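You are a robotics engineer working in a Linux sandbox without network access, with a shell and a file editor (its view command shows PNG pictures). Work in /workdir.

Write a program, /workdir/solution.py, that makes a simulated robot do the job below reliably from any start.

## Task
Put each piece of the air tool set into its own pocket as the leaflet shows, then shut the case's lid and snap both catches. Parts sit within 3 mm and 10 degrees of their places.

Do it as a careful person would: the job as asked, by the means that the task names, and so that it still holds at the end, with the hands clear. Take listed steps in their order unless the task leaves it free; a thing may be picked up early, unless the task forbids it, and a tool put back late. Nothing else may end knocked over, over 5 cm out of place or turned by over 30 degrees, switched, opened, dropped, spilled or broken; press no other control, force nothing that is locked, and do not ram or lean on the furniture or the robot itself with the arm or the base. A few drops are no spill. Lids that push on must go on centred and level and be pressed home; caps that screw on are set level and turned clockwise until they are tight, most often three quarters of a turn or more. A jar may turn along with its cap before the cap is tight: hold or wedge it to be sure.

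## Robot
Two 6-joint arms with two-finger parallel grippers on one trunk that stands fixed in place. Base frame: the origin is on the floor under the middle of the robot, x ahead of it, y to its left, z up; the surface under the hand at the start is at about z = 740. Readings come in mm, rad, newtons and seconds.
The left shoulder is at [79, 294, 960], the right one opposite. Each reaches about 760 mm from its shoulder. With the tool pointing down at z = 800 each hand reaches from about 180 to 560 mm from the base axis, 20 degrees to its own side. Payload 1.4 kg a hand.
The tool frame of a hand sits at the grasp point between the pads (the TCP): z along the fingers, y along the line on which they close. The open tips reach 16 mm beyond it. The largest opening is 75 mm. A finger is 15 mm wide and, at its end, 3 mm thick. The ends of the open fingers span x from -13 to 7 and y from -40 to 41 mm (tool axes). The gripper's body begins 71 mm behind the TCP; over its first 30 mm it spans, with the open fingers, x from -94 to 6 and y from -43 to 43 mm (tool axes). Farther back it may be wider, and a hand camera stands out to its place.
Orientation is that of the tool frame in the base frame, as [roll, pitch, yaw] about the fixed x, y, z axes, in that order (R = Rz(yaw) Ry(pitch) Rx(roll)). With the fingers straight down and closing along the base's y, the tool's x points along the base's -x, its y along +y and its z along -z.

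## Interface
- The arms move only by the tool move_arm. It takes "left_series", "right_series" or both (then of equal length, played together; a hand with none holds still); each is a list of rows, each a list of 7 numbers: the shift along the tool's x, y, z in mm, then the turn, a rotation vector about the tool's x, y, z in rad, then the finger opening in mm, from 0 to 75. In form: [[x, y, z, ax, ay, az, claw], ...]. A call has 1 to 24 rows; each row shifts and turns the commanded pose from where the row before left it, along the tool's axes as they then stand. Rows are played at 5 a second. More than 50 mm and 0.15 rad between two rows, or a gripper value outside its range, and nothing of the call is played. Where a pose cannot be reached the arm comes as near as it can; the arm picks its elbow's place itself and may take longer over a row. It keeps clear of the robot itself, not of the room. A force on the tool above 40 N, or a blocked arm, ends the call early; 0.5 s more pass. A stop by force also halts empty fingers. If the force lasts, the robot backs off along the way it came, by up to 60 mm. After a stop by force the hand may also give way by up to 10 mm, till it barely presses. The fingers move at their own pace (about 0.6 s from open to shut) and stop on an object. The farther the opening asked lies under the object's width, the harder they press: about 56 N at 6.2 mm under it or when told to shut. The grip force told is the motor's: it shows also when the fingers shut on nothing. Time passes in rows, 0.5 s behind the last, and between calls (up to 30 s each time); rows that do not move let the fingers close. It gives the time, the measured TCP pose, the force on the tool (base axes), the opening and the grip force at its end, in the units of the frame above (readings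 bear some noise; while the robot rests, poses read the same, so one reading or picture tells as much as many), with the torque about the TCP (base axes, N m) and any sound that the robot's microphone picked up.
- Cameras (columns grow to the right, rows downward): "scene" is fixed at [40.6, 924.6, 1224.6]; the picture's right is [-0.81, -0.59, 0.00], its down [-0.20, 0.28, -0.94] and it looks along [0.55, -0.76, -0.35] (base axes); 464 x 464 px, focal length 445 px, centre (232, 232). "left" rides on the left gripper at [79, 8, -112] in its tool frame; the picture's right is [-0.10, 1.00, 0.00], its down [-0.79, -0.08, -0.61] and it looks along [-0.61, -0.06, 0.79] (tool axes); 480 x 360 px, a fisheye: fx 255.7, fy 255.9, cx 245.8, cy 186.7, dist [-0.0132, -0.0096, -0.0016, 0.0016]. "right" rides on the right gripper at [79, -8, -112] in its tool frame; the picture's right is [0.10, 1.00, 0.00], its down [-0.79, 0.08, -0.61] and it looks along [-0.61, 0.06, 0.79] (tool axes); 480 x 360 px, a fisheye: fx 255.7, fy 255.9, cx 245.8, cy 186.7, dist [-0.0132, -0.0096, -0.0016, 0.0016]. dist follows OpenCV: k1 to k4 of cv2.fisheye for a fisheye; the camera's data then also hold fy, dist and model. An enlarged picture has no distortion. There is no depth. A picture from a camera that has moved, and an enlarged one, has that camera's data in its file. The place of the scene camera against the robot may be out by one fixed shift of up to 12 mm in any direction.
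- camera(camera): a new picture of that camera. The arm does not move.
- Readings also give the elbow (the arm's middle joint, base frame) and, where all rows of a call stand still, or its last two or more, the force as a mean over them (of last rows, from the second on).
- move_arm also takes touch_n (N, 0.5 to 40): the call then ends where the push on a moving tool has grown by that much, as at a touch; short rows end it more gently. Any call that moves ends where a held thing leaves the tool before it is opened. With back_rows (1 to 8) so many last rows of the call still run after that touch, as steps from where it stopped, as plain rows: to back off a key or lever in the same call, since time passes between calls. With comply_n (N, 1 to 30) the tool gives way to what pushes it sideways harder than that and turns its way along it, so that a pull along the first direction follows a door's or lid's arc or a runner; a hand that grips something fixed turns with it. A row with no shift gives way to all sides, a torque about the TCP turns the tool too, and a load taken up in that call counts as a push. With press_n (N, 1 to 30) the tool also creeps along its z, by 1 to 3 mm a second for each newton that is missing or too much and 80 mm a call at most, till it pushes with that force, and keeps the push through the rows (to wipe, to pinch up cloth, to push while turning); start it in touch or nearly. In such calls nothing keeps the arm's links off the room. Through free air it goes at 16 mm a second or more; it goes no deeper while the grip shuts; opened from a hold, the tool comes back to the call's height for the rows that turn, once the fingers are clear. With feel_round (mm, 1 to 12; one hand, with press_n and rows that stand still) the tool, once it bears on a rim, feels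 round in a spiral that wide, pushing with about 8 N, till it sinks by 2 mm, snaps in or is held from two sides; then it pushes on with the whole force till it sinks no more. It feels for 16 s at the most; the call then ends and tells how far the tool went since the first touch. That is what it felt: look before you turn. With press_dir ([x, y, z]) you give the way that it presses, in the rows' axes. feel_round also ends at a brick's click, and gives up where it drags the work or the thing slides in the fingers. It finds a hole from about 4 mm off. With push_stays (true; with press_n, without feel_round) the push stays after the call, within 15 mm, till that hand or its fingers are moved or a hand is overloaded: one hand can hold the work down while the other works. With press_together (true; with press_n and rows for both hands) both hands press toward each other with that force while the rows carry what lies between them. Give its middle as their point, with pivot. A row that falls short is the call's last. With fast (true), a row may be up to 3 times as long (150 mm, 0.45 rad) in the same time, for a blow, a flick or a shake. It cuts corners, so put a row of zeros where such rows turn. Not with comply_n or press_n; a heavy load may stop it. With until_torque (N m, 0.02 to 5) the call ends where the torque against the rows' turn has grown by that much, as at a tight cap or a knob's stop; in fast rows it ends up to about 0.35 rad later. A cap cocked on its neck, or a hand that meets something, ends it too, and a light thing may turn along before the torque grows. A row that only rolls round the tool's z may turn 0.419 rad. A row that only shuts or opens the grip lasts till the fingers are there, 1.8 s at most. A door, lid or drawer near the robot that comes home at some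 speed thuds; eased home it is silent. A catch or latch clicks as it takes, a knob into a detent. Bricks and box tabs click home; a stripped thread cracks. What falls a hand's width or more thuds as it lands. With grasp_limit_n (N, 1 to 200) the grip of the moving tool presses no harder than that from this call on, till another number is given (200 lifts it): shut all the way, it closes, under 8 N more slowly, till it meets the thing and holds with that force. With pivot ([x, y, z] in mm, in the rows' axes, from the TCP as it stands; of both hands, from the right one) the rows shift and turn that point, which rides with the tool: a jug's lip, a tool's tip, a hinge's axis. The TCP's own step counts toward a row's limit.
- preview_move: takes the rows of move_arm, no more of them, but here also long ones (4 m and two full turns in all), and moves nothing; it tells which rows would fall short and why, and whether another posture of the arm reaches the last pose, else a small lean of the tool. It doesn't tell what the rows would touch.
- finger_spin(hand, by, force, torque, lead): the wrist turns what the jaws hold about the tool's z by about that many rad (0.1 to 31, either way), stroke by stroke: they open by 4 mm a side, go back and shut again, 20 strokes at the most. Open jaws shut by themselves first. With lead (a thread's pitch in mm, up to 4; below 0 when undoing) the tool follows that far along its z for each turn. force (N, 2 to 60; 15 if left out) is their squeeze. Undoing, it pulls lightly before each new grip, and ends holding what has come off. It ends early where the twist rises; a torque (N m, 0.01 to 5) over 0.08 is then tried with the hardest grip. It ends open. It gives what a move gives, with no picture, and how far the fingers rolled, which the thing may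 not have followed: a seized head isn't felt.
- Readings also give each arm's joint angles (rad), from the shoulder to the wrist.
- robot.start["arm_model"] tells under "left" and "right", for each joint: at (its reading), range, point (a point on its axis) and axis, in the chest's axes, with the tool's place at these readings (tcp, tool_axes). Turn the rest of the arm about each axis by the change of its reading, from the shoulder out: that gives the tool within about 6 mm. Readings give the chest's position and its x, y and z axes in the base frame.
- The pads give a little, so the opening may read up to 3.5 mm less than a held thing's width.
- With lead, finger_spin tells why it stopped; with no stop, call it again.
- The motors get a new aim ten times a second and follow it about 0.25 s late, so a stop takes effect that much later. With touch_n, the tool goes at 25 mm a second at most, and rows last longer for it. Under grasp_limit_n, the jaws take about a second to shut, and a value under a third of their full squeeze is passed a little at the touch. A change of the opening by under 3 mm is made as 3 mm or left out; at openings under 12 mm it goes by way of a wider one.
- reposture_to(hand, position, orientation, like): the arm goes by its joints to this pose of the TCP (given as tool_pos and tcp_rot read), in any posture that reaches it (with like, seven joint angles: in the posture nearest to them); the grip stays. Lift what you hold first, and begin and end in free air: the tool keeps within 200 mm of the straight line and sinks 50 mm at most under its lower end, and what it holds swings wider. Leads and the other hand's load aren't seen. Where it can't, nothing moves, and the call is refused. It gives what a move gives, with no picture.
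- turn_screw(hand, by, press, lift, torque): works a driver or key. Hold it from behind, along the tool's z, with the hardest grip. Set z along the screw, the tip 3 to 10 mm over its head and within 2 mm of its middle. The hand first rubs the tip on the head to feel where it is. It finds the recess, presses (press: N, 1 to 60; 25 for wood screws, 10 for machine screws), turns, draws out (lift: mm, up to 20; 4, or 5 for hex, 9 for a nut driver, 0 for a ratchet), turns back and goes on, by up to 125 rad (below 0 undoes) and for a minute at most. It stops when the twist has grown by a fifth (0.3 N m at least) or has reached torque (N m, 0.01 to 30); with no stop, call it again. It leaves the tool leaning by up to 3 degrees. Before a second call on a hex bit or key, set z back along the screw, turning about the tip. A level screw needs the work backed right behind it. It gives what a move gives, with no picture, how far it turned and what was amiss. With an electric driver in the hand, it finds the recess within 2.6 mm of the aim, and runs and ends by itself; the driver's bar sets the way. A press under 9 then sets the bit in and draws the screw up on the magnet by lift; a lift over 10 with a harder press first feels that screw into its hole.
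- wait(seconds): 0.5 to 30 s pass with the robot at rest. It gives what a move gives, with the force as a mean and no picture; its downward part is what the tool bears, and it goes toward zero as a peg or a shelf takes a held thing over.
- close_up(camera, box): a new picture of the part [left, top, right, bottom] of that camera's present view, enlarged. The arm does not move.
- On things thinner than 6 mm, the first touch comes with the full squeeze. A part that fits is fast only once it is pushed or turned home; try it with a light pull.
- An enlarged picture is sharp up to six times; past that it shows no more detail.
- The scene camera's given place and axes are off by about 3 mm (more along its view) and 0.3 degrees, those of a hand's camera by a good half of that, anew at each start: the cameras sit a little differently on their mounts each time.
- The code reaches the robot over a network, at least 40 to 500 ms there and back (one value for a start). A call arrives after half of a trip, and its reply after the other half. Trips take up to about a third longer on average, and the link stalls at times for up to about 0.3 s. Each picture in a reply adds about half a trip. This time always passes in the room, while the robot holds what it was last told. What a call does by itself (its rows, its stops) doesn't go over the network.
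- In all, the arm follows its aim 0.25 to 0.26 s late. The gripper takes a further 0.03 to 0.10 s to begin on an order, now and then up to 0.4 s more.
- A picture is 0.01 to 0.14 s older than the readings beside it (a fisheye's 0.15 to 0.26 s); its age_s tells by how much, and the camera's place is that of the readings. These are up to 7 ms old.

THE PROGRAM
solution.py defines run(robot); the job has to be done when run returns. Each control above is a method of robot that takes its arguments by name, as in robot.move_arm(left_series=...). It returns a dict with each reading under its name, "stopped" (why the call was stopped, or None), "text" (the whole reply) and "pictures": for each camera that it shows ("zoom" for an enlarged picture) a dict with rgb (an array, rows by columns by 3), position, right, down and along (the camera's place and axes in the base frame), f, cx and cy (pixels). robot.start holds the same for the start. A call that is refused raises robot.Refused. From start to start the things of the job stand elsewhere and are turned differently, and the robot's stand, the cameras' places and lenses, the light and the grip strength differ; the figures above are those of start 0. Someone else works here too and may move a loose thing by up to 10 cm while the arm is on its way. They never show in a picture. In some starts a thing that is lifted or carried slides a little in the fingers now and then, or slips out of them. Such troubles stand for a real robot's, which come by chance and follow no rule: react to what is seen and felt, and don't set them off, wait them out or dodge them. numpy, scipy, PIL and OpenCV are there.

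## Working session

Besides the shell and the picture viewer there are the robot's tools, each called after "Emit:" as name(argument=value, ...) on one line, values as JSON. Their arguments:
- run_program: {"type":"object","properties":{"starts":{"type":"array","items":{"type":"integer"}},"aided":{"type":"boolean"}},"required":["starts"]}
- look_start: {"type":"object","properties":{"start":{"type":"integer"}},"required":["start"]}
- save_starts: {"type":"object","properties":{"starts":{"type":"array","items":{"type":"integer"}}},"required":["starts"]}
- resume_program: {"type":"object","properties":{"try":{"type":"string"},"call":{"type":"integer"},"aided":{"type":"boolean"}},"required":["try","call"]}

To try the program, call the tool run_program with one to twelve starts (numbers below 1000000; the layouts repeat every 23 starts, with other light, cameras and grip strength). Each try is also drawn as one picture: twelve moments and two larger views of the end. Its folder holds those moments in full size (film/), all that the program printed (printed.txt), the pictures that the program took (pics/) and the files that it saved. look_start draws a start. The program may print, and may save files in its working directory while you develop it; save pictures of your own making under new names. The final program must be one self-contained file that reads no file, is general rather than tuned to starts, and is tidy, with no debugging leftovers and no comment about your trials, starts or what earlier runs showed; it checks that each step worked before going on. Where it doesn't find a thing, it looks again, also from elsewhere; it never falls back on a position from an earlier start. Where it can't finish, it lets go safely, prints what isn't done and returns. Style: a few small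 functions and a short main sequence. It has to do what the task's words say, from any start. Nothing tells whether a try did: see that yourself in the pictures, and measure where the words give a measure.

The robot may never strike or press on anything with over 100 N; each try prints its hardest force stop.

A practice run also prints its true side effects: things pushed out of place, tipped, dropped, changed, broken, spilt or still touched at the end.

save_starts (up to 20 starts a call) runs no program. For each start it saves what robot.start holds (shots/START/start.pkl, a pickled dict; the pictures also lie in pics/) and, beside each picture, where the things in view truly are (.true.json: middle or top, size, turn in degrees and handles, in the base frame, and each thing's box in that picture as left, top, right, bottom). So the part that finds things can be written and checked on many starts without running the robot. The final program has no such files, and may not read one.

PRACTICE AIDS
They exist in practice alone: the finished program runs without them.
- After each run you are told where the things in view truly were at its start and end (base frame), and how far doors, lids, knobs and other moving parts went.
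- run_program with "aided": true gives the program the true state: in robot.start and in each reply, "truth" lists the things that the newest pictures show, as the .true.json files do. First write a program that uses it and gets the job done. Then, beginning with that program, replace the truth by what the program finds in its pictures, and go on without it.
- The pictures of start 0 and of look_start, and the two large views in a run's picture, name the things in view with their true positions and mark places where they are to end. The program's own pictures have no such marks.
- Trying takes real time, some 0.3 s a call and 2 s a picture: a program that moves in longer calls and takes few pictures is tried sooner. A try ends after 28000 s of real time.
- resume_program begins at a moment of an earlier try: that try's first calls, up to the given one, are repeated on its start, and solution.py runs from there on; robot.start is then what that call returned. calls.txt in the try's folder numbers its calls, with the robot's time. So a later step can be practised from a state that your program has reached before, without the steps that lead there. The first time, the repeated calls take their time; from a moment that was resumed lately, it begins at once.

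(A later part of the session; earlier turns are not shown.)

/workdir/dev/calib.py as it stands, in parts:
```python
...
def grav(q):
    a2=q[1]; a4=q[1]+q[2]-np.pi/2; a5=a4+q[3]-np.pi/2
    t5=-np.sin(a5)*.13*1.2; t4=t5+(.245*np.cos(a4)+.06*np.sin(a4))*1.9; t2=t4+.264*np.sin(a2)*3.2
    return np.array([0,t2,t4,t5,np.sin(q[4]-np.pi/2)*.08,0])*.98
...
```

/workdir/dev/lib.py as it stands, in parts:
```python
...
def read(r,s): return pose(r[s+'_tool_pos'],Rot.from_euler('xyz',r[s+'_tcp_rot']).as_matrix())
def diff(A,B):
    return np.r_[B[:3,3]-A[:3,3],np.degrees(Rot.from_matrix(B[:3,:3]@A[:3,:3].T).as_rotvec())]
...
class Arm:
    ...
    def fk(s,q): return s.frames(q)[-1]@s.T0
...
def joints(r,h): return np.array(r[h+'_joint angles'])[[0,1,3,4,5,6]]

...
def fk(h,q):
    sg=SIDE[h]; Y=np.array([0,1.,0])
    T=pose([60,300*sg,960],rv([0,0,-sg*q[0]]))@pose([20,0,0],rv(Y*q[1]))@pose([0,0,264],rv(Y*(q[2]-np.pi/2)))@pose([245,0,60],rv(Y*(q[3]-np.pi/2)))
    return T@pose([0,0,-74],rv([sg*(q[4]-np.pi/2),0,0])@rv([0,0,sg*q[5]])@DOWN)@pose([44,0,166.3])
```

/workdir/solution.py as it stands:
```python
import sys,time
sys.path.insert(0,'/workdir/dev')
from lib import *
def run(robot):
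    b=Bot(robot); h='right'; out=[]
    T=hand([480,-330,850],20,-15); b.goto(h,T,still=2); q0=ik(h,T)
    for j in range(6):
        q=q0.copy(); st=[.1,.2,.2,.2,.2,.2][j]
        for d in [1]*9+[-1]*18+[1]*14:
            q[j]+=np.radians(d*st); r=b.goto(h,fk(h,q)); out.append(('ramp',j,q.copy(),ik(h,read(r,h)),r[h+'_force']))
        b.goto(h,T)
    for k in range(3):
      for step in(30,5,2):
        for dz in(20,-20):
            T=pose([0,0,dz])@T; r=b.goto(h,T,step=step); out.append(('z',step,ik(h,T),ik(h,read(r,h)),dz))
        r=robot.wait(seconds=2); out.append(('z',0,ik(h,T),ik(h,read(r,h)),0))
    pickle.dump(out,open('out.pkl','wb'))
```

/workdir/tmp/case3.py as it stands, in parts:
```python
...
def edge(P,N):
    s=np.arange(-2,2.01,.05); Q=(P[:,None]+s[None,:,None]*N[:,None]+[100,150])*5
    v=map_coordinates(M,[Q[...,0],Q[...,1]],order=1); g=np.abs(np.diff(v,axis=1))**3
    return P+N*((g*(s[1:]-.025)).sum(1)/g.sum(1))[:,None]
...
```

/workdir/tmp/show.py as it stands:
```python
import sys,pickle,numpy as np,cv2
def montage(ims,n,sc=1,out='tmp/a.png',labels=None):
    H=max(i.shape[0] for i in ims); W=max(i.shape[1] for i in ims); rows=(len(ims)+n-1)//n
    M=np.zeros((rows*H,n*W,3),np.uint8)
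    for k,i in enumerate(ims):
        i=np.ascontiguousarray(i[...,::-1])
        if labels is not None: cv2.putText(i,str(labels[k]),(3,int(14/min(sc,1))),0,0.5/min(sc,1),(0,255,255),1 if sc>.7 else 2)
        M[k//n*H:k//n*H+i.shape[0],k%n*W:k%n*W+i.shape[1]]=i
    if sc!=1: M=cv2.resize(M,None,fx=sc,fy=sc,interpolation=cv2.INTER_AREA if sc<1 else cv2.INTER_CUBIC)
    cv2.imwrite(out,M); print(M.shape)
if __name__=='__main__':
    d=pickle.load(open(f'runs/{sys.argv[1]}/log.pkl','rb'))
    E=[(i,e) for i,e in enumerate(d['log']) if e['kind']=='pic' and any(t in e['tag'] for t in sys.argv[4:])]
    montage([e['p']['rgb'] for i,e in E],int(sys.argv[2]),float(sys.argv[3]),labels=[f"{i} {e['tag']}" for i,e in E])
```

```bash
cd /workdir && python3 -c "
import pickle,sys
sys.path.insert(0,'tmp')
from show import *
d=pickle.load(open('runs/007_start0/cal.pkl','rb'))
E=[(i,e) for i,e in enumerate(d['log']) if e['kind']=='pic']
print([(i,e['h'][0],e['tag']) for i,e in E if e['tag']!='case'])
seen={}
for i,e in E:
    if e['tag']!='case': seen.setdefault(e['tag'],[]).append((i,e))
L=[v[0] for v in seen.values()]+[v[-1] for v in seen.values() if len(v)>1]
L=L[:24]
montage([e['p']['rgb'] for i,e in L],6,.5,labels=[f\"{i} {e['tag']}\" for i,e in L])
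"; python3 -c "
import cv2,numpy as np
ims=[cv2.imread(f'/workdir/shots/{s}/pics/000_{h}.png') for s in (1,5,9,12,16,20) for h in('left','right')]
cv2.imwrite('/workdir/tmp/b.png',np.vstack([np.hstack(ims[i:i+4]) for i in (0,4,8)])[::1,::1])
im=cv2.imread('/workdir/tmp/b.png'); cv2.imwrite('/workdir/tmp/b.png',cv2.resize(im,None,fx=.75,fy=.75,interpolation=cv2.INTER_AREA))"
```

```text
[(0, 's', 'lid'), (1, 's', 'lid'), (2, 's', 'lid'), (3, 's', 'lid'), (5, 's', 'hand'), (6, 's', 'hand'), (8, 's', 'hand'), (9, 's', 'hand'), (11, 's', 'hand'), (12, 's', 'hand'), (14, 's', 'hand'), (15, 's', 'hand'), (17, 's', 'hand'), (18, 's', 'hand'), (20, 's', 'hand'), (21, 's', 'hand'), (24, 'l', 'fingers'), (26, 'l', 'fingers'), (28, 'l', 'fingers'), (30, 'l', 'fingers'), (57, 'l', 'blow gun'), (59, 'l', 'blow gun'), (61, 'l', 'blow gun'), (62, 's', 'blow gun'), (64, 'l', 'tire chuck'), (66, 'l', 'tire chuck'), (68, 'l', 'tire chuck'), (70, 'l', 'tire chuck'), (72, 'l', 'tire chuck'), (73, 's', 'tire chuck'), (75, 'l', 'tee connector'), (77, 'l', 'tee connector'), (79, 'l', 'tee connector'), (81, 'l', 'tee connector'), (83, 'l', 'tee connector'), (85, 'l', 'tee connector'), (86, 's', 'tee connector'), (88, 'l', 'elbow connector'), (90, 'l', 'elbow connector'), (92, 'l', 'elbow connector'), (94, 'l', 'elbow connector'), (95, 's', 'elbow connector'), (97, 'l', 'straight connector'), (99, 'l', 'straight connector'), (101, 'l', 'straight connector'), (103, 'l', 'straight connector'), (105, 'l', 'straight connector'), (106, 's', 'straight connector'), (111, 'r', 'fingers'), (113, 'r', 'fingers'), (115, 'r', 'fingers'), (117, 'r', 'fingers'), (144, 'r', 'dial gauge'), (146, 'r', 'dial gauge'), (148, 'r', 'dial gauge'), (150, 'r', 'dial gauge'), (152, 'r', 'dial gauge'), (153, 's', 'dial gauge'),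 (155, 'r', 'thread tape roll'), (157, 'r', 'thread tape roll'), (159, 'r', 'thread tape roll'), (161, 'r', 'thread tape roll'), (163, 'r', 'thread tape roll'), (165, 'r', 'thread tape roll'), (166, 's', 'thread tape roll'), (168, 'r', 'quick coupler'), (170, 'r', 'quick coupler'), (172, 'r', 'quick coupler'), (174, 'r', 'quick coupler'), (176, 'r', 'quick coupler'), (178, 'r', 'quick coupler'), (179, 's', 'quick coupler'), (181, 'r', 'hex reducer'), (183, 'r', 'hex reducer'), (185, 'r', 'hex reducer'), (187, 'r', 'hex reducer'), (189, 'r', 'hex reducer'), (190, 's', 'hex reducer'), (192, 'r', 'steel nipple'), (194, 'r', 'steel nipple'), (196, 'r', 'steel nipple'), (197, 's', 'steel nipple')]
(960, 1440, 3)
```

View /workdir/tmp/a.png

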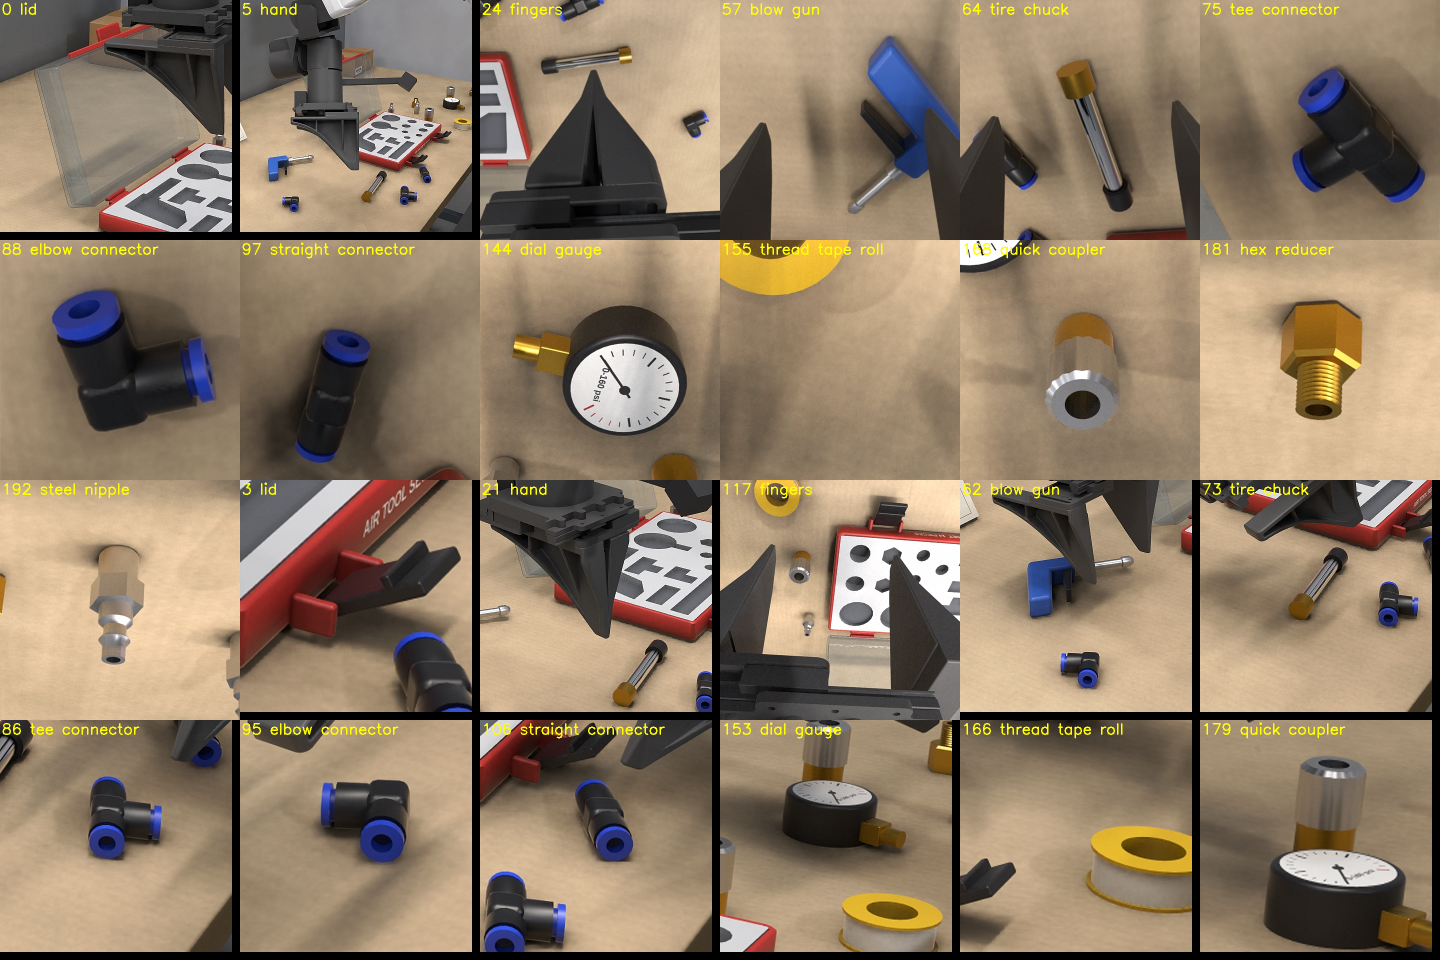

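View /workdir/tmp/b.png

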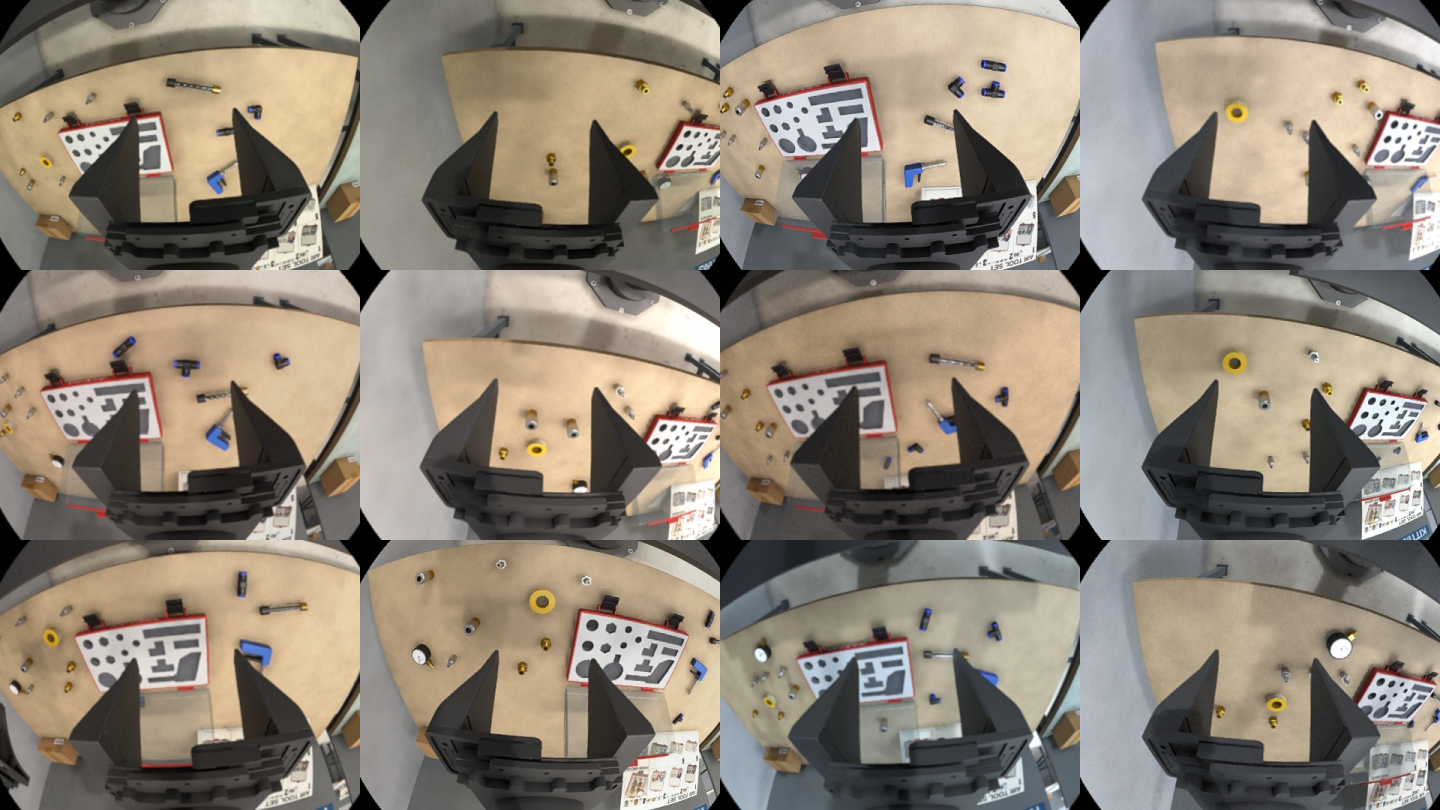

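```bash
cd /workdir && df -h . | tail -1 && du -sh runs && ls runs/007_start0 && ls runs/007_start0/pics | head -8 && python3 -c "
import sys,pickle; sys.path.insert(0,'dev')
from lib import *
np.set_printoptions(precision=2,suppress=True,linewidth=160)
for s in (0,1,2,5,9,13,17,46):
    d=pickle.load(open(f'shots/{s}/start.pkl','rb'))
    print(s,d['chest position'],[ (np.round(d[h+'_tool_pos']),np.round(d[h+'_tcp_rot'],3),np.abs(diff(fk(h,joints(d,h)),read(d,h))).max().round(2)) for h in('left','right')])
print(d.keys()); print({k:v for k,v in d['pictures']['left'].items() if k!='rgb'})
d=pickle.load(open('runs/007_start0/cal.pkl','rb'))
for e in d['log']:
    if e['kind']=='pic' and e['tag'] in('fingers','quick coupler'): print(e['h'],e['box'],{k:np.round(v,1) for k,v in e['p'].items() if k in('f','cx','cy')})
print(d['log'][4]['r']['text'])
"
```

```text
/dev/vda        252G  1.8G   80G   3% /
333M	runs
cal.pkl
calls.txt
film
film.png
log.pkl
pics
printed.txt
solution.py
000_left.json
000_left.png
000_right.json
000_right.png
000_scene.json
000_scene.png
001_zoom.json
001_zoom.png
0 [0.0, 0.2, 959.9] [(array([342., 195., 963.]), array([-3.13,  0.  , -3.14]), np.float64(0.2)), (array([ 273., -449.,  961.]), array([-3.13, -0.01,  3.14]), np.float64(0.45))]
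1 [-0.0, -0.0, 960.0] [(array([ 305.,  252., 1002.]), array([3.13, 0.  , 3.14]), np.float64(0.21)), (array([ 296., -417.,  962.]), array([-3.13, -0.  ,  3.13]), np.float64(0.36))]
2 [0.1, -0.1, 960.2] [(array([331., 302., 962.]), array([ 3.14, -0.  ,  3.13]), np.float64(0.32)), (array([ 300., -402.,  960.]), array([-3.13, -0.  ,  3.14]), np.float64(0.34))]
5 [-0.0, -0.1, 960.2] [(array([331., 212., 962.]), array([ 3.13, -0.01,  3.14]), np.float64(0.6)), (array([ 284., -433.,  997.]), array([-3.13,  0.  ,  3.14]), np.float64(0.3))]
9 [-0.0, 0.0, 960.0] [(array([334., 209., 962.]), array([-3.14,  0.  ,  3.14]), np.float64(0.38)), (array([ 277., -442.,  960.]), array([-3.14, -0.01,  3.14]), np.float64(0.21))]
13 [0.1, 0.0, 960.0] [(array([ 247.,  482., 1014.]), array([ 3.13, -0.  , -3.14]), np.float64(0.1)), (array([ 277., -443., 1016.]), array([-3.13,  0.  ,  3.14]), np.float64(0.45))]
17 [-0.1, 0.2, 960.0] [(array([345., 193., 962.]), array([3.14, 0.01, 3.14]), np.float64(0.36)), (array([ 282., -434.,  959.]), array([-3.13,  0.  ,  3.14]), np.float64(0.37))]
46 [0.0, 0.2, 960.1] [(array([ 296.,  153., 1019.]), array([-3.13,  0.  ,  3.14]), np.float64(0.27)), (array([ 274., -450.,  961.]), array([-3.13, -0.  ,  3.14]), np.float64(0.25))]
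dict_keys(['stopped', 'text', 'time', 'left_tool_pos', 'left_tcp_rot', 'left_force', 'left_torque', 'left_finger_gap', 'left_grip_force', 'left_joint angles', 'left_elbow', 'right_tool_pos', 'right_tcp_rot', 'right_force', 'right_torque', 'right_finger_gap', 'right_grip_force', 'right_joint angles', 'right_elbow', 'chest position', 'chest axes', 'pictures', 'arm_model'])
{'position': array([ 217.4,  162.1, 1131.5]), 'right': array([ 0.1 ,  1.  , -0.01]), 'down': array([ 0.79, -0.07,  0.61]), 'along': array([ 0.61, -0.07, -0.79]), 'f': 255.7, 'cx': 245.8, 'cy': 186.7, 'fy': 255.9, 'dist': array([-0.01, -0.01, -0.  ,  0.  ]), 'model': 'fisheye', 'age_s': 0.227}
left [140, 90, 360, 310] {'f': np.float64(473.1), 'cx': np.float64(229.1), 'cy': np.float64(206.5)}
left [140, 90, 360, 310] {'f': np.float64(473.1), 'cx': np.float64(229.1), 'cy': np.float64(206.5)}
left [140, 90, 360, 310] {'f': np.float64(473.1), 'cx': np.float64(229.1), 'cy': np.float64(206.5)}
left [140, 90, 360, 310] {'f': np.float64(473.1), 'cx': np.float64(229.1), 'cy': np.float64(206.5)}
right [140, 90, 360, 310] {'f': np.float64(473.1), 'cx': np.float64(229.1), 'cy': np.float64(206.5)}
right [140, 90, 360, 310] {'f': np.float64(473.1), 'cx': np.float64(229.1), 'cy': np.float64(206.5)}
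right [140, 90, 360, 310] {'f': np.float64(473.1), 'cx': np.float64(229.1), 'cy': np.float64(206.5)}
right [140, 90, 360, 310] {'f': np.float64(473.1), 'cx': np.float64(229.1), 'cy': np.float64(206.5)}
right [np.float64(199.09438295498728), np.float64(118.88504543218781), np.float64(280.51172422163506), np.float64(216.5833951270693)] {'f': np.float64(1213.4), 'cx': np.float64(271.4), 'cy': np.float64(338.3)}
right [np.float64(202.4299036317108), np.float64(127.35328557577725), np.float64(276.0538265327455), np.float64(211.60516696344757)] {'f': np.float64(1425.3), 'cx': np.float64(279.5), 'cy': np.float64(342.5)}
right [np.float64(196.0189927453023), np.float64(114.86379641211248), np.float64(284.090850418788), np.float64(218.91655510748816)] {'f': np.float64(1141.3), 'cx': np.float64(267.1), 'cy': np.float64(337.8)}
right [np.float64(196.91074104193288), np.float64(115.06488572843165), np.float64(286.12140820705184), np.float64(218.72811801595822)] {'f': np.float64(1152.7), 'cx': np.float64(262.9), 'cy': np.float64(336.4)}
right [np.float64(190.74587958615766), np.float64(115.88225388529911), np.float64(287.83786597503575), np.float64(226.4579205412789)] {'f': np.float64(1064.9), 'cx': np.float64(272.5), 'cy': np.float64(311.8)}
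right [np.float64(194.4601265798513), np.float64(124.42776594876929), np.float64(290.5558858121362), np.float64(220.09755147419102)] {'f': np.float64(1236.2), 'cx': np.float64(259.1), 'cy': np.float64(314.8)}
scene [np.float64(373.0180130236083), np.float64(206.6997232426403), np.float64(401.60201313094626), np.float64(234.3062490327714)] {'f': np.float64(7115.7), 'cx': np.float64(-2248.0), 'cy': np.float64(424.0)}
time: 3.3
left_tool_pos: [330.9, 378.8, 902.3]
left_tcp_rot: [2.665, -0.003, -2.658]
left_force: [-1.0, -0.1, 0.4]
left_mean force: [-2.56, -0.06, 0.2]
left_torque: [-0.09, 0.05, -0.01]
left_finger_gap: 74.9
left_grip_force: 0.1
left_joint angles: [-0.093, 0.401, 0.0, 1.737, 1.203, 2.007, 0.435]
left_elbow: [183.1, 311.0, 1202.9]
right_tool_pos: [272.8, -448.6, 960.6]
right_tcp_rot: [-3.133, -0.005, 3.138]
right_force: [0.1, 0.2, -1.1]
right_mean force: [-0.12, -0.15, -0.14]
right_torque: [-0.01, -0.02, 0.01]
right_finger_gap: 74.9
right_grip_force: 0.0
right_joint angles: [-0.518, 0.099, 0.0, 1.799, 1.244, 1.581, -0.517]
right_elbow: [100.1, -323.0, 1223.1]
left joints allow a turn about the tool's z of: [2.618, -1.571]
chest position: [0.0, 0.2, 959.9]
chest axes: [[1.0, 0.0, 0.0], [0.0, 1.0, 0.0], [0.0, 0.0, 1.0]]
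```

```bash
mkdir -p /workdir/src && cd /workdir/src && cat > a_base.py <<'E'
"""Pack the air tool set into its case, shut the lid and snap both catches.

Lengths are in mm. A pose is a 4 x 4 matrix, in the base frame unless its use says otherwise.
"""
import itertools
from dataclasses import dataclass, field

import cv2
import numpy as np
from numpy.linalg import inv, norm
from scipy.ndimage import map_coordinates
from scipy.optimize import least_squares
from scipy.spatial import ConvexHull
from scipy.spatial.transform import Rotation

TABLE = 740.0
X, Y, Z = np.eye(3)


class Trouble(Exception):
    """A step did not go as planned."""


# ---------------------------------------------------------------- geometry

def pose(shift=(0, 0, 0), turn=(0, 0, 0)):
    """A pose from a shift and a rotation vector in radians."""
    T = np.eye(4)
    T[:3, :3] = cv2.Rodrigues(np.array(turn, float))[0]
    T[:3, 3] = shift
    return T


def turned(axis, degrees):
    return pose(turn=axis * np.radians(degrees))


def apply(T, points):
    return np.asarray(points, float) @ T[:3, :3].T + T[:3, 3]


def twist(T):
    """The shift and the rotation vector of a pose, as six numbers."""
    return np.r_[T[:3, 3], Rotation.from_matrix(T[:3, :3]).as_rotvec()]


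def blend(A, B, share):
    """The pose that share of the straight way from A to B."""
    step = twist(inv(A) @ B) * share
    return A @ pose(step[:3], step[3:])


def distance(A, B):
    return norm(A[:3, 3] - B[:3, 3])


def heading(T):
    return np.degrees(np.arctan2(T[1, 0], T[0, 0]))


def tilt(T):
    return np.degrees(np.arccos(np.clip(T[2, 2], -1, 1)))


def unit(vectors):
    return vectors / (norm(vectors, axis=-1, keepdims=True) + 1e-12)


def ramp(value, low, high):
    return np.clip((value - low) / (high - low), 0, 1)


def hand(point, yaw=0, pitch=0):
    """A tool pose with level jaws. Pitch 0 points the fingers down, a negative one tips them toward the yaw."""
    return pose(point) @ turned(Z, yaw) @ turned(Y, 180 + pitch)


def raised(T, height):
    return pose(Z * height) @ T

E
cat > b_models.py <<'E'

# ---------------------------------------------------------------- shapes of the gripper, the case and the parts

BLACK, BLUE, BRASS, GREY = range(4)


def circle(radius, centre=(0, 0), sides=32, first=0, last=360):
    angles = np.radians(np.linspace(first, last, sides, endpoint=last - first < 360))
    return centre + radius * np.c_[np.cos(angles), np.sin(angles)]


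def prism(outline, low, high):
    return np.array([(x, y, z) for x, y in outline for z in (low, high)])


def block(xs, ys, zs):
    return np.array(list(itertools.product(xs, ys, zs)), float)


def post(radius, low, high, top_radius=None, sides=32):
    """An upright cylinder or cone."""
    ends = (radius, low), (top_radius or radius, high)
    return np.array([(x, y, z) for r, z in ends for x, y in circle(r, sides=sides)])


def rod(radius, start, end, height, yaw=0):
    """A lying cylinder that runs outward along the yaw."""
    return apply(raised(turned(Z, yaw), height) @ turned(Y, 90), post(radius, start, end, sides=24))


def skin(solid, step):
    """Points spread over the surface of a convex solid."""
    points = []
    for corners in solid[ConvexHull(solid).simplices]:
        n = int(norm(corners - np.roll(corners, 1, 0), axis=1).max() / step) + 1
        points += [np.array([i, j, n - i - j]) @ corners / n for i in range(n + 1) for j in range(n + 1 - i)]
    points = np.array(points)
    return np.vstack([solid, points[np.unique(np.round(points / step), axis=0, return_index=True)[1]]])


class Shape:
    """A thing made of coloured convex solids."""

    def __init__(self, *pieces):
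        self.colours = np.array([colour for colour, _ in pieces])
        self.solids = [solid for _, solid in pieces]
        self.points = np.vstack(self.solids)
        self.low, self.high = self.points.min(0), self.points.max(0)
        self.middle = (self.low + self.high) / 2
        planes = [np.unique(ConvexHull(solid).equations.round(4), axis=0) for solid in self.solids]
        self.planes = np.vstack(planes)
        self.firsts = np.cumsum([0] + [len(p) for p in planes[:-1]])

    def cast(self, eye, targets):
        """The first solid on each ray (-1 for none) and its depth, which is 1 at the target."""
        along = (targets - eye) @ self.planes[:, :3].T + 1e-9
        cut = -(self.planes[:, :3] @ eye + self.planes[:, 3]) / along
        enter = np.maximum.reduceat(np.where(along < 0, cut, 0), self.firsts, axis=1)
        leave = np.minimum.reduceat(np.where(along > 0, cut, np.inf), self.firsts, axis=1)
        depth = np.where(enter < leave, enter, np.inf)
        return np.where(np.isfinite(depth.min(1)), depth.argmin(1), -1), depth.min(1)

    def edges(self, eye):
        """Points, tangents and outward normals of the outlines and colour borders that show from the eye."""
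        sight = unit(self.middle - eye)
        across = np.linalg.svd(sight[None])[2][1:].T
        step = norm(self.high - self.low) / 70
        points, tangents, normals, owners = [], [], [], []
        for index, solid in enumerate(self.solids):
            flat = (solid - eye) @ across / ((solid - eye) @ sight)[:, None] * norm(self.middle - eye)
            loop = cv2.convexHull(flat.astype(np.float32), returnPoints=False).ravel()
            loop = np.r_[loop, loop[0]]
            run = np.r_[0, np.cumsum(norm(np.diff(flat[loop], axis=0), axis=1))]
            at = np.interp(np.arange(step / 2, run[-1], step), run, np.arange(len(loop)))
            a, b = solid[loop[at.astype(int)]], solid[loop[at.astype(int) + 1]]
            normal = unit(np.cross(b - a, a - eye))
            points.append(a + (b - a) * (at % 1)[:, None])
            tangents.append(unit(b - a))
            normals.append(normal * np.sign(np.sum(normal * (a - solid.mean(0)), 1))[:, None])
            owners.append(np.full(len(at), index))
        points, tangents, normals, owners = map(np.concatenate, (points, tangents, normals, owners))
        inside, outside = (self.cast(eye, points + normals * side)[0] for side in (-0.25, 0.5))
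        shows = (inside == owners) & ((outside < 0) | (self.colours[outside] != self.colours[owners]))
        return points[shows], tangents[shows], normals[shows]


# The gripper, in the tool frame. The finger is the one on the +y side, with the jaws shut.
FINGER = [np.vstack([block(xs, (0, thick), [z]) for xs, thick, z in levels]) for levels in (
    (((-6.5, 4.7), 2.2, 16), ((-18.5, 5.3), 4, 4), ((-33, 5.5), 7, -12)),
    (((-33, 5.5), 7, -12), ((-55, 6), 17, -37)),
    (((-55, 6), 17, -37), ((-94, 6), 23.5, -52), ((-94, 6), 23.5, -71)))]
PALM = [block((-96, 6), (-43, 43), (-92, -71)), block((-96, -76), (-15, 15), (-110, -90)),
        block((-72, -16), (-28, 28), (-200, -90)), block((-16, 75), (-14, 14), (-129, -117)),
        block((72, 101), (-21, 21), (-135, -106))]
FINGER_SKIN = np.vstack([skin(solid, step) for solid, step in zip(FINGER, (4, 8, 12))])
PALM_SKIN = np.vstack([skin(solid, 14) for solid in PALM])


def both_fingers(points, gap):
    return [(points + Y * gap / 2) * (1, side, 1) for side in (1, -1)]


# The case, in its own frame: the origin is the middle of the foam's top, x points to the hinge and y to the left.
FOAM_HEIGHT = 24.0
HINGE = pose((94, 0, 0))
LID_OPEN = 108.0
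CATCHES = [pose((-91, y, -15)) for y in (85, -85)]
FOAM_OUTLINES = [np.array(outline, float) for outline in (
    [(81.8, 138), (81.8, -138), (-81.7, -138), (-81.7, 138)],
    [(68.6, 108.9), (68.6, 63.2), (64.6, 63.2), (64.6, 0.4), (49, 0.4), (49, 63.2), (45, 63.2), (45, 68.7),
     (5.6, 80.3), (-8.6, 104.1), (-8.6, 127.2), (53.7, 113.5)],
    [(35.4, 66.2), (35.4, 16.3), (16.6, 16.3), (16.6, 31.8), (1.2, 31.8), (1.2, 50.7), (16.6, 50.7), (16.6, 66.2)],
    [(-8.3, 53.8), (-8.3, 19.3), (-27.2, 19.3), (-27.2, 34.9), (-42.6, 34.9), (-42.6, 53.8)],
    [(-20.2, 123.1), (-20.2, 73.3), (-39.1, 73.3), (-39.1, 123.1)],
    [(-51.4, 128.1), (-51.4, 17.3), (-71.7, 17.3), (-71.7, 128.1)],
    [*circle(26.2, (45.9, -37.8), 23, -164.6, 164.6), (-0.7, -30.8), (-0.7, -44.7)],
    circle(25.25, (45.8, -101.8)),
    *(circle(8.05, centre) for centre in ((-43.6, -1.8), (-24.6, -32.8), (-62.5, -32.8))),
    *(circle(12.75, (x, -71.85), 6) for x in (-11.7, -58.5)),
    *(circle(12.65, (x, -111.9)) for x in (-11.7, -58.5)))]


def foam_edges():
    """Points, tangents and normals along the foam's edges; the normals point into the foam."""
    rows = []
    for index, outline in enumerate(FOAM_OUTLINES):
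        inward = np.sign(cv2.contourArea(outline.astype(np.float32), True)) * (-1 if index else 1)
        for a, b in zip(outline, np.roll(outline, -1, 0)):
            n, (tx, ty) = int(norm(b - a) / 2) + 1, unit(b - a)
            rows += [[(*(a + (b - a) * (i + 0.5) / n), 0), (tx, ty, 0), (-ty * inward, tx * inward, 0)]
                     for i in range(n)]
    return tuple(np.array(rows).transpose(1, 0, 2))


FOAM_EDGES = foam_edges()


def lid_frame(angle):
    """The lid in the case's frame; shut, it has the case's axes, with the origin on the hinge."""
    return HINGE @ turned(Y, angle)

E
cat > c_vision.py <<'E'

# ---------------------------------------------------------------- pictures

class View:
    """A picture, the true pose of its camera and the things known to stand in the way, as (shape, pose)."""

    def __init__(self, picture, camera, screens=()):
        self.picture, self.screens = picture, list(screens)
        self.camera, self.eye = camera, camera[:3, 3]
        self.rgb = cv2.GaussianBlur(picture['rgb'].astype(np.float32), (0, 0), 0.7)
        self.size = np.array(self.rgb.shape[1::-1])

    def project(self, points):
        """Pixel indices of points; those behind the camera fall far outside."""
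        lens = self.picture
        local = apply(inv(self.camera), points)
        flat = local[..., :2] / np.maximum(local[..., 2:], 1e-3)
        if 'dist' in lens:
            angle = np.arctan2(norm(local[..., :2], axis=-1), local[..., 2])[..., None]
            flat = unit(local[..., :2]) * angle * np.polyval([*lens['dist'][::-1], 1], angle ** 2)
        return flat * (lens['f'], lens.get('fy', lens['f'])) + (lens['cx'] - 0.5, lens['cy'] - 0.5)

    def shows(self, points, margin=0):
        """Which of the points lie in the picture with nothing known before them."""
        pixels = self.project(points)
        shown = ((pixels > margin) & (pixels < self.size - 1 - margin)).all(-1)
        for shape, T in self.screens:
            shown[shown] = shape.cast(apply(inv(T), self.eye), apply(inv(T), points[shown]))[1] > 0.99
        return shown

    def flatten(self, frame, reach, scale):
        """The picture laid on a frame's xy plane, rows along x, and where it is valid."""
        xs, ys = (np.arange(-int(r * scale), int(r * scale) + 1) / scale for r in reach)
        points = apply(frame, np.stack(np.broadcast_arrays(xs[:, None], ys, 0), -1))
        pixels = np.clip(self.project(points), -9, 9999).astype(np.float32)
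        image = cv2.remap(self.rgb, pixels, None, cv2.INTER_LINEAR, borderMode=cv2.BORDER_REPLICATE)
        seen = self.shows(points[::3, ::3].reshape(-1, 3)).reshape(points[::3, ::3].shape[:2])
        seen = seen.repeat(3, 0).repeat(3, 1)[:len(xs), :len(ys)].astype(np.uint8)
        return image, cv2.erode(seen, np.ones((7, 7))) > 0

    def edge_offsets(self, pixels, normals, span, white):
        """How far along each normal the best edge lies, in pixels, and how distinct it is.

        With white, only a rise to the foam's brightness counts as an edge.
        """
        steps = np.arange(-int(2 * span) - 4, int(2 * span) + 5) / 2
        spots = (pixels[:, None] + steps[:, None] * normals[:, None]).transpose(2, 0, 1)[::-1]
        line = np.stack([map_coordinates(self.rgb[..., c], spots, order=1, mode='nearest') for c in range(3)], -1)
        change, steps = line[:, 4:] - line[:, :-4], steps[2:-2]
        if white:
            level = np.percentile(line.min(2), 90)
            strength = change[..., 1] / (0.2 * level) * ramp(line[:, 4:].min(2) / level, 0.4, 0.6)
        else:
            strength = norm(change, axis=2) / (0.12 * norm(line[:, 2:-2], axis=2) + 6)
        peaks = (strength[:, 1:-1] >= strength[:, 2:]) & (strength[:, 1:-1] >= strength[:, :-2])
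        merit = peaks * np.tanh(strength[:, 1:-1] / 2) * np.exp(-0.7 * (steps[1:-1] / span) ** 2)
        rows, best = np.arange(len(pixels)), merit.argmax(1) + 1
        before, peak, after = (strength[rows, best + i] for i in (-1, 0, 1))
        offsets = steps[best] + np.clip(0.25 * (before - after) / np.minimum(before - 2 * peak + after, -1e-6), -1, 1)
        return offsets, ramp(peak, 0.3, 1) * (merit.max(1) > 0)


def fit(view, shape, guess, slack, spans=(2.5, 1.5, 1, 0.7, 0.5)):
    """Refine the pose of a shape (None for the foam) on its edges; gives the pose and the share of edges met.

    slack is how far the guess may be off: along and about the axes of its own frame, in mm and degrees.
    """
    centre = pose(shape.middle if shape else (0, 0, 0))
    slack = np.r_[slack[:3], np.radians(slack[3:])]
    moved = lambda x: guess @ centre @ pose(x[:3] * slack[:3], x[3:] * slack[3:]) @ inv(centre)
    x, met = np.zeros(6), 0.0
    for span in spans:
        T = moved(x)
        points, tangents, normals = shape.edges(apply(inv(T), view.eye)) if shape else FOAM_EDGES
        shown = view.shows(apply(T, points + normals), 4) & view.shows(apply(T, points - normals), 4)
        if shown.sum() < 25:
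            return T, 0.0
        points, tangents, normals = points[shown], tangents[shown], normals[shown]
        pixels, ahead, beside = (view.project(apply(T, points + way * 0.1)) for way in (0, tangents, normals))
        across = unit(ahead - pixels)[:, ::-1] * (1, -1)
        across *= np.sign(np.sum(across * (beside - pixels), 1))[:, None]
        scale = np.median(norm(beside - pixels, axis=1)) * 10
        offsets, weights = view.edge_offsets(pixels, across, max(span * scale, 1.5), white=not shape)
        miss = lambda x: (np.sum((view.project(apply(moved(x), points)) - pixels) * across, 1) - offsets) / scale
        slopes = np.array([(miss(x + 0.01 * axis) - miss(x)) / 0.01 for axis in np.eye(6)]).T
        for _ in range(4):
            errors = miss(x)
            trust = slopes.T * weights / (1 + (3 * errors / span) ** 2) * 1500 / len(points)
            x = x - np.linalg.solve(trust @ slopes + np.eye(6), trust @ errors + x)
        met = np.mean(weights * (abs(miss(x)) < 0.3 + 0.6 / scale))
    return moved(x), met


def spot_case(view, guess, reach, yaws, sizes):
    """Rough pose of the case, from the best match of the foam's pattern round the guess."""
    scale = 0.4
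    image, seen = view.flatten(guess, np.add(reach, (150, 200)), scale)
    light = image.min(2)
    white = np.where(light > 0.8 * np.percentile(light[seen], 98), 1, -1).astype(np.float32) * seen
    matches = []
    for yaw, size in itertools.product(yaws, sizes):
        stamp = np.zeros((121, 161), np.float32)
        layers = [(FOAM_OUTLINES[0] * 1.15, -1), (FOAM_OUTLINES[0], 1)] + [(o, -1) for o in FOAM_OUTLINES[1:]]
        for outline, value in layers:
            corners = (outline @ turned(Z, yaw)[:2, :2].T * size * scale)[:, ::-1] + (80, 60)
            cv2.fillPoly(stamp, [np.round(corners * 8).astype(np.int32)], value, shift=3)
        _, score, _, (col, row) = cv2.minMaxLoc(cv2.matchTemplate(white, stamp / size, cv2.TM_CCORR))
        matches.append((score, yaw, size, *(np.array([row + 60.5, col + 80.5]) - np.array(white.shape) / 2) / scale))
    _, yaw, size, x, y = max(matches)
    T = guess @ pose((x, y, 0)) @ turned(Z, yaw)
    T[:3, 3] = view.eye + (T[:3, 3] - view.eye) / size
    return T


def fit_case(view, guess, spans=(3, 2, 1, 0.7, 0.5)):
    return fit(view, None, guess, (20, 20, 20, 6, 6, 6), spans)

E
cat > d_arm.py <<'E'

# ---------------------------------------------------------------- arms

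JOINT_RANGE = np.array([(-2.5, 2.9), (-1.45, 1.97), (0.42, 2.95), (-1.45, 1.45), (0.15, 3.0), (-1.98, 1.98)])
SAG = np.radians([0, 0.7, 0.5, 6, -4, 0])                       # bend of each joint per unit of gravity_load
BACKLASH = np.radians([0.155, 0.05, 0.02, 0.03, 0.05, 0.05])    # half the play between a motor and its link
STICK = np.radians([0.3, 0.9, 0.55, 0.35, 0.6, 0.5])            # command change that a joint ignores as it reverses
LEVER = np.array([450, 450, 350, 240, 170, 70])                 # mm that a joint moves the load per radian
WRIST = np.array([-44, 0, -166.3])                              # where the last two axes meet, in the tool frame


def gravity_load(q):
    forearm = q[1] + q[2] - np.pi / 2
    wrist = 0.153 * np.cos(forearm + q[3])
    elbow = wrist + 0.456 * np.cos(forearm) + 0.112 * np.sin(forearm)
    return np.array([0, elbow + 0.828 * np.sin(q[1]), elbow, wrist, -0.078 * np.cos(q[4]), 0])


def camera_pose(picture):
    axes = np.c_[picture['right'], picture['down'], picture['along']]
    return pose(picture['position'], Rotation.from_matrix(axes).as_rotvec())


class Arm:
    """One arm with its gripper and camera. Joint angles q are true ones; only the motors' are read and commanded."""

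    def __init__(self, robot, side):
        self.robot, self.side, self.sign = robot, side, 1 if side == 'left' else -1
        self.base = np.array([60, 300 * self.sign, 960.0])
        self.lens = robot.start['pictures'][side]
        self.given_mount = inv(self.read_pose(robot.start)) @ camera_pose(self.lens)
        self.errors = np.zeros(12)      # of the joints' zeros and of the camera's mount
        self.motors = self.inverse(self.read_pose(robot.start))
        self.command = self.motors.copy()
        self.play = np.zeros(6)
        self.lags = np.outer((-0.5, 0.5), STICK)     # command less reading at which each joint moves down, up
        self.gap = self.opening = robot.start[side + '_finger_gap']
        self.load = None                # the part in the jaws
        self.grip = None                # its pose in the tool frame

    def read_pose(self, reply):
        return pose(reply[self.side + '_tool_pos'],
                    Rotation.from_euler('xyz', reply[self.side + '_tcp_rot']).as_rotvec())

    def frames(self, q):
        """Frames of the elbow, the wrist and the tool."""
        shoulder = pose(self.base, Z * -self.sign * q[0]) @ pose(X * 20, Y * q[1])
        elbow = shoulder @ pose(Z * 264, Y * (q[2] - np.pi / 2))
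        wrist = elbow @ pose((245, 0, 60), Y * (q[3] - np.pi / 2))
        flange = wrist @ pose(Z * -74, X * self.sign * (q[4] - np.pi / 2)) @ pose(turn=Z * self.sign * q[5])
        return elbow, wrist, flange @ turned(Y, 180) @ pose(-WRIST)

    def forward(self, q):
        return self.frames(q)[2]

    def inverse(self, T):
        """The joint angles of a tool pose, whatever their ranges; the arm is stretched where it falls short."""
        wrist = apply(T, WRIST) - self.base
        azimuth = np.arctan2(wrist[1], wrist[0])
        R = pose(turn=Z * -azimuth) @ T * (-1, 1, -1, 1)
        pitch, roll, spin = np.arctan2(R[0, 2], R[2, 2]), np.arcsin(-R[1, 2]), np.arctan2(R[1, 0], R[1, 1])
        out, up = np.hypot(*wrist[:2]) - 20 + 74 * np.sin(pitch), wrist[2] + 74 * np.cos(pitch)
        upper, lower = 264, np.hypot(245, 60)
        bend = np.arccos(np.clip((out ** 2 + up ** 2 - upper ** 2 - lower ** 2) / (2 * upper * lower), -1, 1))
        shoulder = np.arctan2(out, up) - np.arctan2(lower * np.sin(bend), upper + lower * np.cos(bend))
        elbow = bend + np.arctan2(60, 245)
        return np.array([-self.sign * azimuth, shoulder, elbow, pitch + np.pi - shoulder - elbow,
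                         np.pi / 2 + self.sign * roll, self.sign * spin])

    def motors_for(self, q):
        return q - self.errors[:6] - SAG * gravity_load(q)

    def room(self, q):
        """The least angle that any joint has left before its stop or the arm's full stretch."""
        motors = self.motors_for(q)
        return min(np.min(motors - JOINT_RANGE[:, 0]), np.min(JOINT_RANGE[:, 1] - motors), q[2] - JOINT_RANGE[2, 0])

    @property
    def bent(self):
        """The joint angles but for the errors of their zeros."""
        return self.motors + self.play + SAG * gravity_load(self.motors + self.errors[:6])

    @property
    def q(self):
        return self.bent + self.errors[:6]

    @property
    def tool(self):
        return self.forward(self.q)

    @property
    def mount(self):
        return self.given_mount @ pose(self.errors[6:9], self.errors[9:])

    def run(self, commands, still=0, **options):
        """Play commanded motor angles, one a row. Gives why the move stopped early, or None."""
        poses = [self.forward(motors) for motors in (self.command, *commands)]
        rows = [twist(inv(a) @ b) for a, b in zip(poses, poses[1:])] + [np.zeros(6)] * still
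        for first in range(0, len(rows), 24):
            series = [[*map(float, row), float(self.opening)] for row in rows[first:first + 24]]
            reply = self.robot.move_arm(**{self.side + '_series': series}, **options)
            if reply['stopped']:
                break
        before, self.motors = self.motors, self.inverse(self.read_pose(reply))
        self.gap, self.force = reply[self.side + '_finger_gap'], np.array(reply[self.side + '_force'])
        self.play = np.clip(self.play - (self.motors - before), -BACKLASH, BACKLASH)
        if reply['stopped']:
            self.command = self.motors + self.lags.mean(0)
        elif len(commands):
            self.command = commands[-1]
            self.note_lags(self.motors - before)
        return reply['stopped']

    def note_lags(self, moved):
        """Learn from a move how far the command has to lead each joint, either way."""
        lag, up, down = self.command - self.motors, moved * LEVER > 0.25, moved * LEVER < -0.25
        self.lags = np.array([np.where(up, lag - STICK, np.where(down, lag, np.minimum(lag, self.lags[0]))),
                              np.where(down, lag + STICK, np.where(up, lag, np.maximum(lag, self.lags[1])))])

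    def command_for(self, q, way):
        """The command that brings the joints to q as they move in the directions of way."""
        moving = abs(way) * LEVER > 0.12
        leading = self.motors_for(q) + np.sign(way) * BACKLASH + np.where(way > 0, self.lags[1], self.lags[0])
        return np.where(moving, leading, self.command)

    def follow(self, path, pace=35, **options):
        """Go through joint angles, with rows of at most pace mm and a gentle start and end."""
        commands, q = [self.command], self.q
        for goal in path:
            commands.append(self.command_for(goal, goal - q if len(path) == 1 else goal - self.q))
            q = goal
        fine = np.vstack([np.linspace(a, b, 12, endpoint=False) for a, b in zip(commands, commands[1:])] + commands[-1:])
        steps = np.array([twist(inv(self.forward(a)) @ self.forward(b)) for a, b in zip(fine, fine[1:])])
        run = np.r_[0, np.cumsum(np.maximum(norm(steps[:, :3], axis=1), norm(steps[:, 3:], axis=1) * 300) / pace)]
        speeds = np.arange(int(run[-1]) + 3, dtype=float)
        speeds = np.minimum(np.minimum(speeds + 1, speeds[::-1] + 1), 3)
        marks = np.cumsum(speeds) / speeds.sum() * run[-1]
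        return self.run(np.array([np.interp(marks, run, joint) for joint in fine.T]).T, **options)

    def line(self, T, pace=15, **options):
        """Move the tool straight to a pose."""
        n = int(distance(self.tool, T) / 15) + 1
        return self.follow([self.inverse(blend(self.tool, T, (i + 1) / n)) for i in range(n)], pace, **options)

    def settle(self, T, within=0.5):
        """Creep up on a pose against the joints' friction."""
        goal = self.inverse(T)
        for _ in range(6):
            way = goal - self.q
            if distance(self.tool, T) < within and np.max(abs(way) * LEVER) < 3 * within:
                return
            command = self.command_for(goal - 0.15 * way, way)
            self.run(np.linspace(self.command, command, 4 + int(np.max(abs(way) * LEVER) / 8))[1:])

    def jaws(self, opening, **options):
        self.opening = float(np.clip(opening, 0, 75))
        return self.run([], still=3, **options)

    def screens(self):
        """The gripper and its load, as things that block the camera's view."""
        solids = PALM[:1] + [finger for solid in FINGER for finger in both_fingers(solid, self.gap)]
        screens = [(Shape(*((BLACK, solid) for solid in solids)), self.tool)]
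        return screens + ([(self.load.shape, self.tool @ self.grip)] if self.load else [])

    def look(self, point=None, radius=0):
        """A picture: of the whole view, or enlarged round a point."""
        camera = self.tool @ self.mount
        if point is None:
            return View(self.robot.camera(camera=self.side)['pictures'][self.side], camera, self.screens())
        whole = View(self.lens, camera)
        half = np.clip(self.lens['f'] * np.arctan2(radius, norm(point - whole.eye)), 30, 150)
        middle = np.clip(whole.project(point), half, whole.size - half)
        box = [int(v) for v in np.r_[middle - half, middle + half]]
        return View(self.robot.close_up(camera=self.side, box=box)['pictures']['zoom'], camera, self.screens())

E
cat > ../build.py <<'E'
"""build.py final | build.py dev NAME (runs dev/NAME.py:run with logging)"""
import sys,glob
src=''.join(open(f).read() for f in sorted(glob.glob('/workdir/src/*.py'))).rstrip()+'\n'
open('/workdir/dev/main.py','w').write(src)
if len(sys.argv)>1 and sys.argv[1]=='final': open('/workdir/solution.py','w').write(src)
elif len(sys.argv)>2:
    open('/workdir/solution.py','w').write(f"import sys\nsys.path.insert(0,'/workdir/dev')\nfrom {sys.argv[2]} import run\n")
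print(src.count('\n'),'lines')
E
cd .. && python3 build.py && python3 -c "
import sys,pickle,time; sys.path.insert(0,'dev')
import lib, calib
from main import *
np.set_printoptions(precision=2,suppress=True,linewidth=160)
d=pickle.load(open('runs/006_start3/log.pkl','rb'))
class R: start=d['start']
print(len(FINGER_SKIN),len(PALM_SKIN),len(FOAM_EDGES[0]))
for h in('left','right'):
    a=Arm(R,h); q=a.q+.1; print(abs(a.forward(q)-lib.fk(h,q)).max(), abs(a.inverse(a.forward(q))-q).max(), gravity_load(q),calib.grav(q))
for s in range(0,23):
    R.start=pickle.load(open(f'shots/{s}/start.pkl','rb')); out=[]
    for h in('left','right'):
        a=Arm(R,h); t=time.time(); v=View(a.lens,a.tool@a.mount,a.screens())
        T=spot_case(v,pose((480,0,764)),(200,250),range(-24,25,4),(.88,.94,1,1.06,1.12)); T,m=fit_case(v,T,(12,8,5,3,2,1.5,1)); out.append((T[:3,3].round(),round(heading(T)),round(tilt(T)),round(m,2),round(time.time()-t,1)))
    print(s,out)
" | sed 's/np.float64//g; s/array//g'
```

```text
512 lines
335 450 1517
2.2737367544323206e-13 2.220446049250313e-16 [ 0.    0.68  0.41 -0.05  0.01  0.  ] [ 0.    0.68  0.41 -0.05  0.01  0.  ]
2.2737367544323206e-13 2.220446049250313e-16 [ 0.    0.58  0.41 -0.05  0.01  0.  ] [ 0.    0.58  0.41 -0.05  0.01  0.  ]
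0 [(([443., -57., 766.]), -4, 3, np.float32(0.97), 0.8), (([443., -55., 754.]), 0, 2, np.float32(0.93), 0.8)]
1 [(([510.,  54., 767.]), 2, 1, np.float32(0.94), 0.8), (([453.,  66., 752.]), 3, 6, np.float32(0.91), 0.8)]
2 [(([447.,  49., 763.]), 0, 1, np.float32(0.97), 0.8), (([435.,  56., 768.]), 1, 3, np.float32(0.88), 0.7)]
3 [(([457.,   1., 761.]), 1, 1, np.float32(0.98), 0.8), (([437.,   4., 775.]), 2, 2, np.float32(0.81), 0.8)]
4 [(([487., -49., 748.]), -1, 3, np.float32(0.96), 0.8), (([503., -50., 768.]), -1, 2, np.float32(0.94), 0.8)]
5 [(([436.,   6., 750.]), 0, 5, np.float32(0.99), 0.8), (([435.,  11., 773.]), 2, 2, np.float32(0.85), 0.8)]
6 [(([408.,  46., 762.]), -2, 3, np.float32(0.99), 0.8), (([393.,  42., 748.]), 0, 3, np.float32(0.83), 0.8)]
7 [(([399.,  43., 760.]), 0, 1, np.float32(0.99), 0.8), (([384.,  54., 776.]), 2, 2, np.float32(0.93), 0.7)]
8 [(([461.,  56., 761.]), 2, 2, np.float32(0.99), 0.8), (([390.,  71., 758.]), 5, 6, np.float32(0.96), 0.6)]
9 [(([487.,  -7., 756.]), -1, 2, np.float32(0.92), 0.6), (([509., -20., 771.]), -1, 2, np.float32(0.81), 0.6)]
10 [(([443., -43., 752.]), 1, 3, np.float32(0.96), 0.5), (([457., -64., 757.]), -1, 2, np.float32(0.94), 0.6)]
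11 [(([452.,  99., 766.]), 0, 0, np.float32(0.98), 0.5), (([467., 106., 790.]), -2, 4, np.float32(0.96), 0.5)]
12 [(([446., -51., 760.]), 1, 1, np.float32(0.94), 0.5), (([455., -75., 737.]), -2, 4, np.float32(0.93), 0.5)]
13 [(([547.,  -4., 756.]), 1, 3, np.float32(0.89), 0.5), (([570., -32., 771.]), -4, 1, np.float32(0.76), 0.6)]
14 [(([451.,  35., 769.]), 0, 2, np.float32(0.95), 0.7), (([422.,  50., 749.]), 1, 4, np.float32(0.82), 0.7)]
15 [(([444.,  53., 759.]), 0, 2, np.float32(0.99), 0.8), (([459.,  45., 763.]), -3, 5, np.float32(0.94), 0.7)]
16 [(([386., -41., 755.]), 0, 4, np.float32(0.96), 0.8), (([401., -43., 762.]), 0, 1, np.float32(0.99), 0.8)]
17 [(([419.,  -1., 767.]), 3, 2, np.float32(0.99), 0.8), (([387.,   7., 762.]), 1, 3, np.float32(0.9), 0.6)]
18 [(([509., -62., 770.]), 1, 2, np.float32(0.96), 0.6), (([528., -86., 780.]), -2, 5, np.float32(0.83), 0.7)]
19 [(([538.,  -6., 763.]), -1, 2, np.float32(0.9), 0.7), (([544.,  -7., 759.]), -1, 3, np.float32(0.82), 0.7)]
20 [(([445., -53., 762.]), 2, 2, np.float32(0.91), 0.8), (([468., -63., 756.]), -4, 2, np.float32(0.95), 0.8)]
21 [(([489., -90., 748.]), 2, 5, np.float32(0.91), 0.7), (([ 517., -127.,  767.]), -5, 1, np.float32(0.77), 0.4)]
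22 [(([501., 100., 757.]), 0, 1, np.float32(0.98), 0.4), (([483.,  94., 751.]), 1, 2, np.float32(0.89), 0.4)]
```

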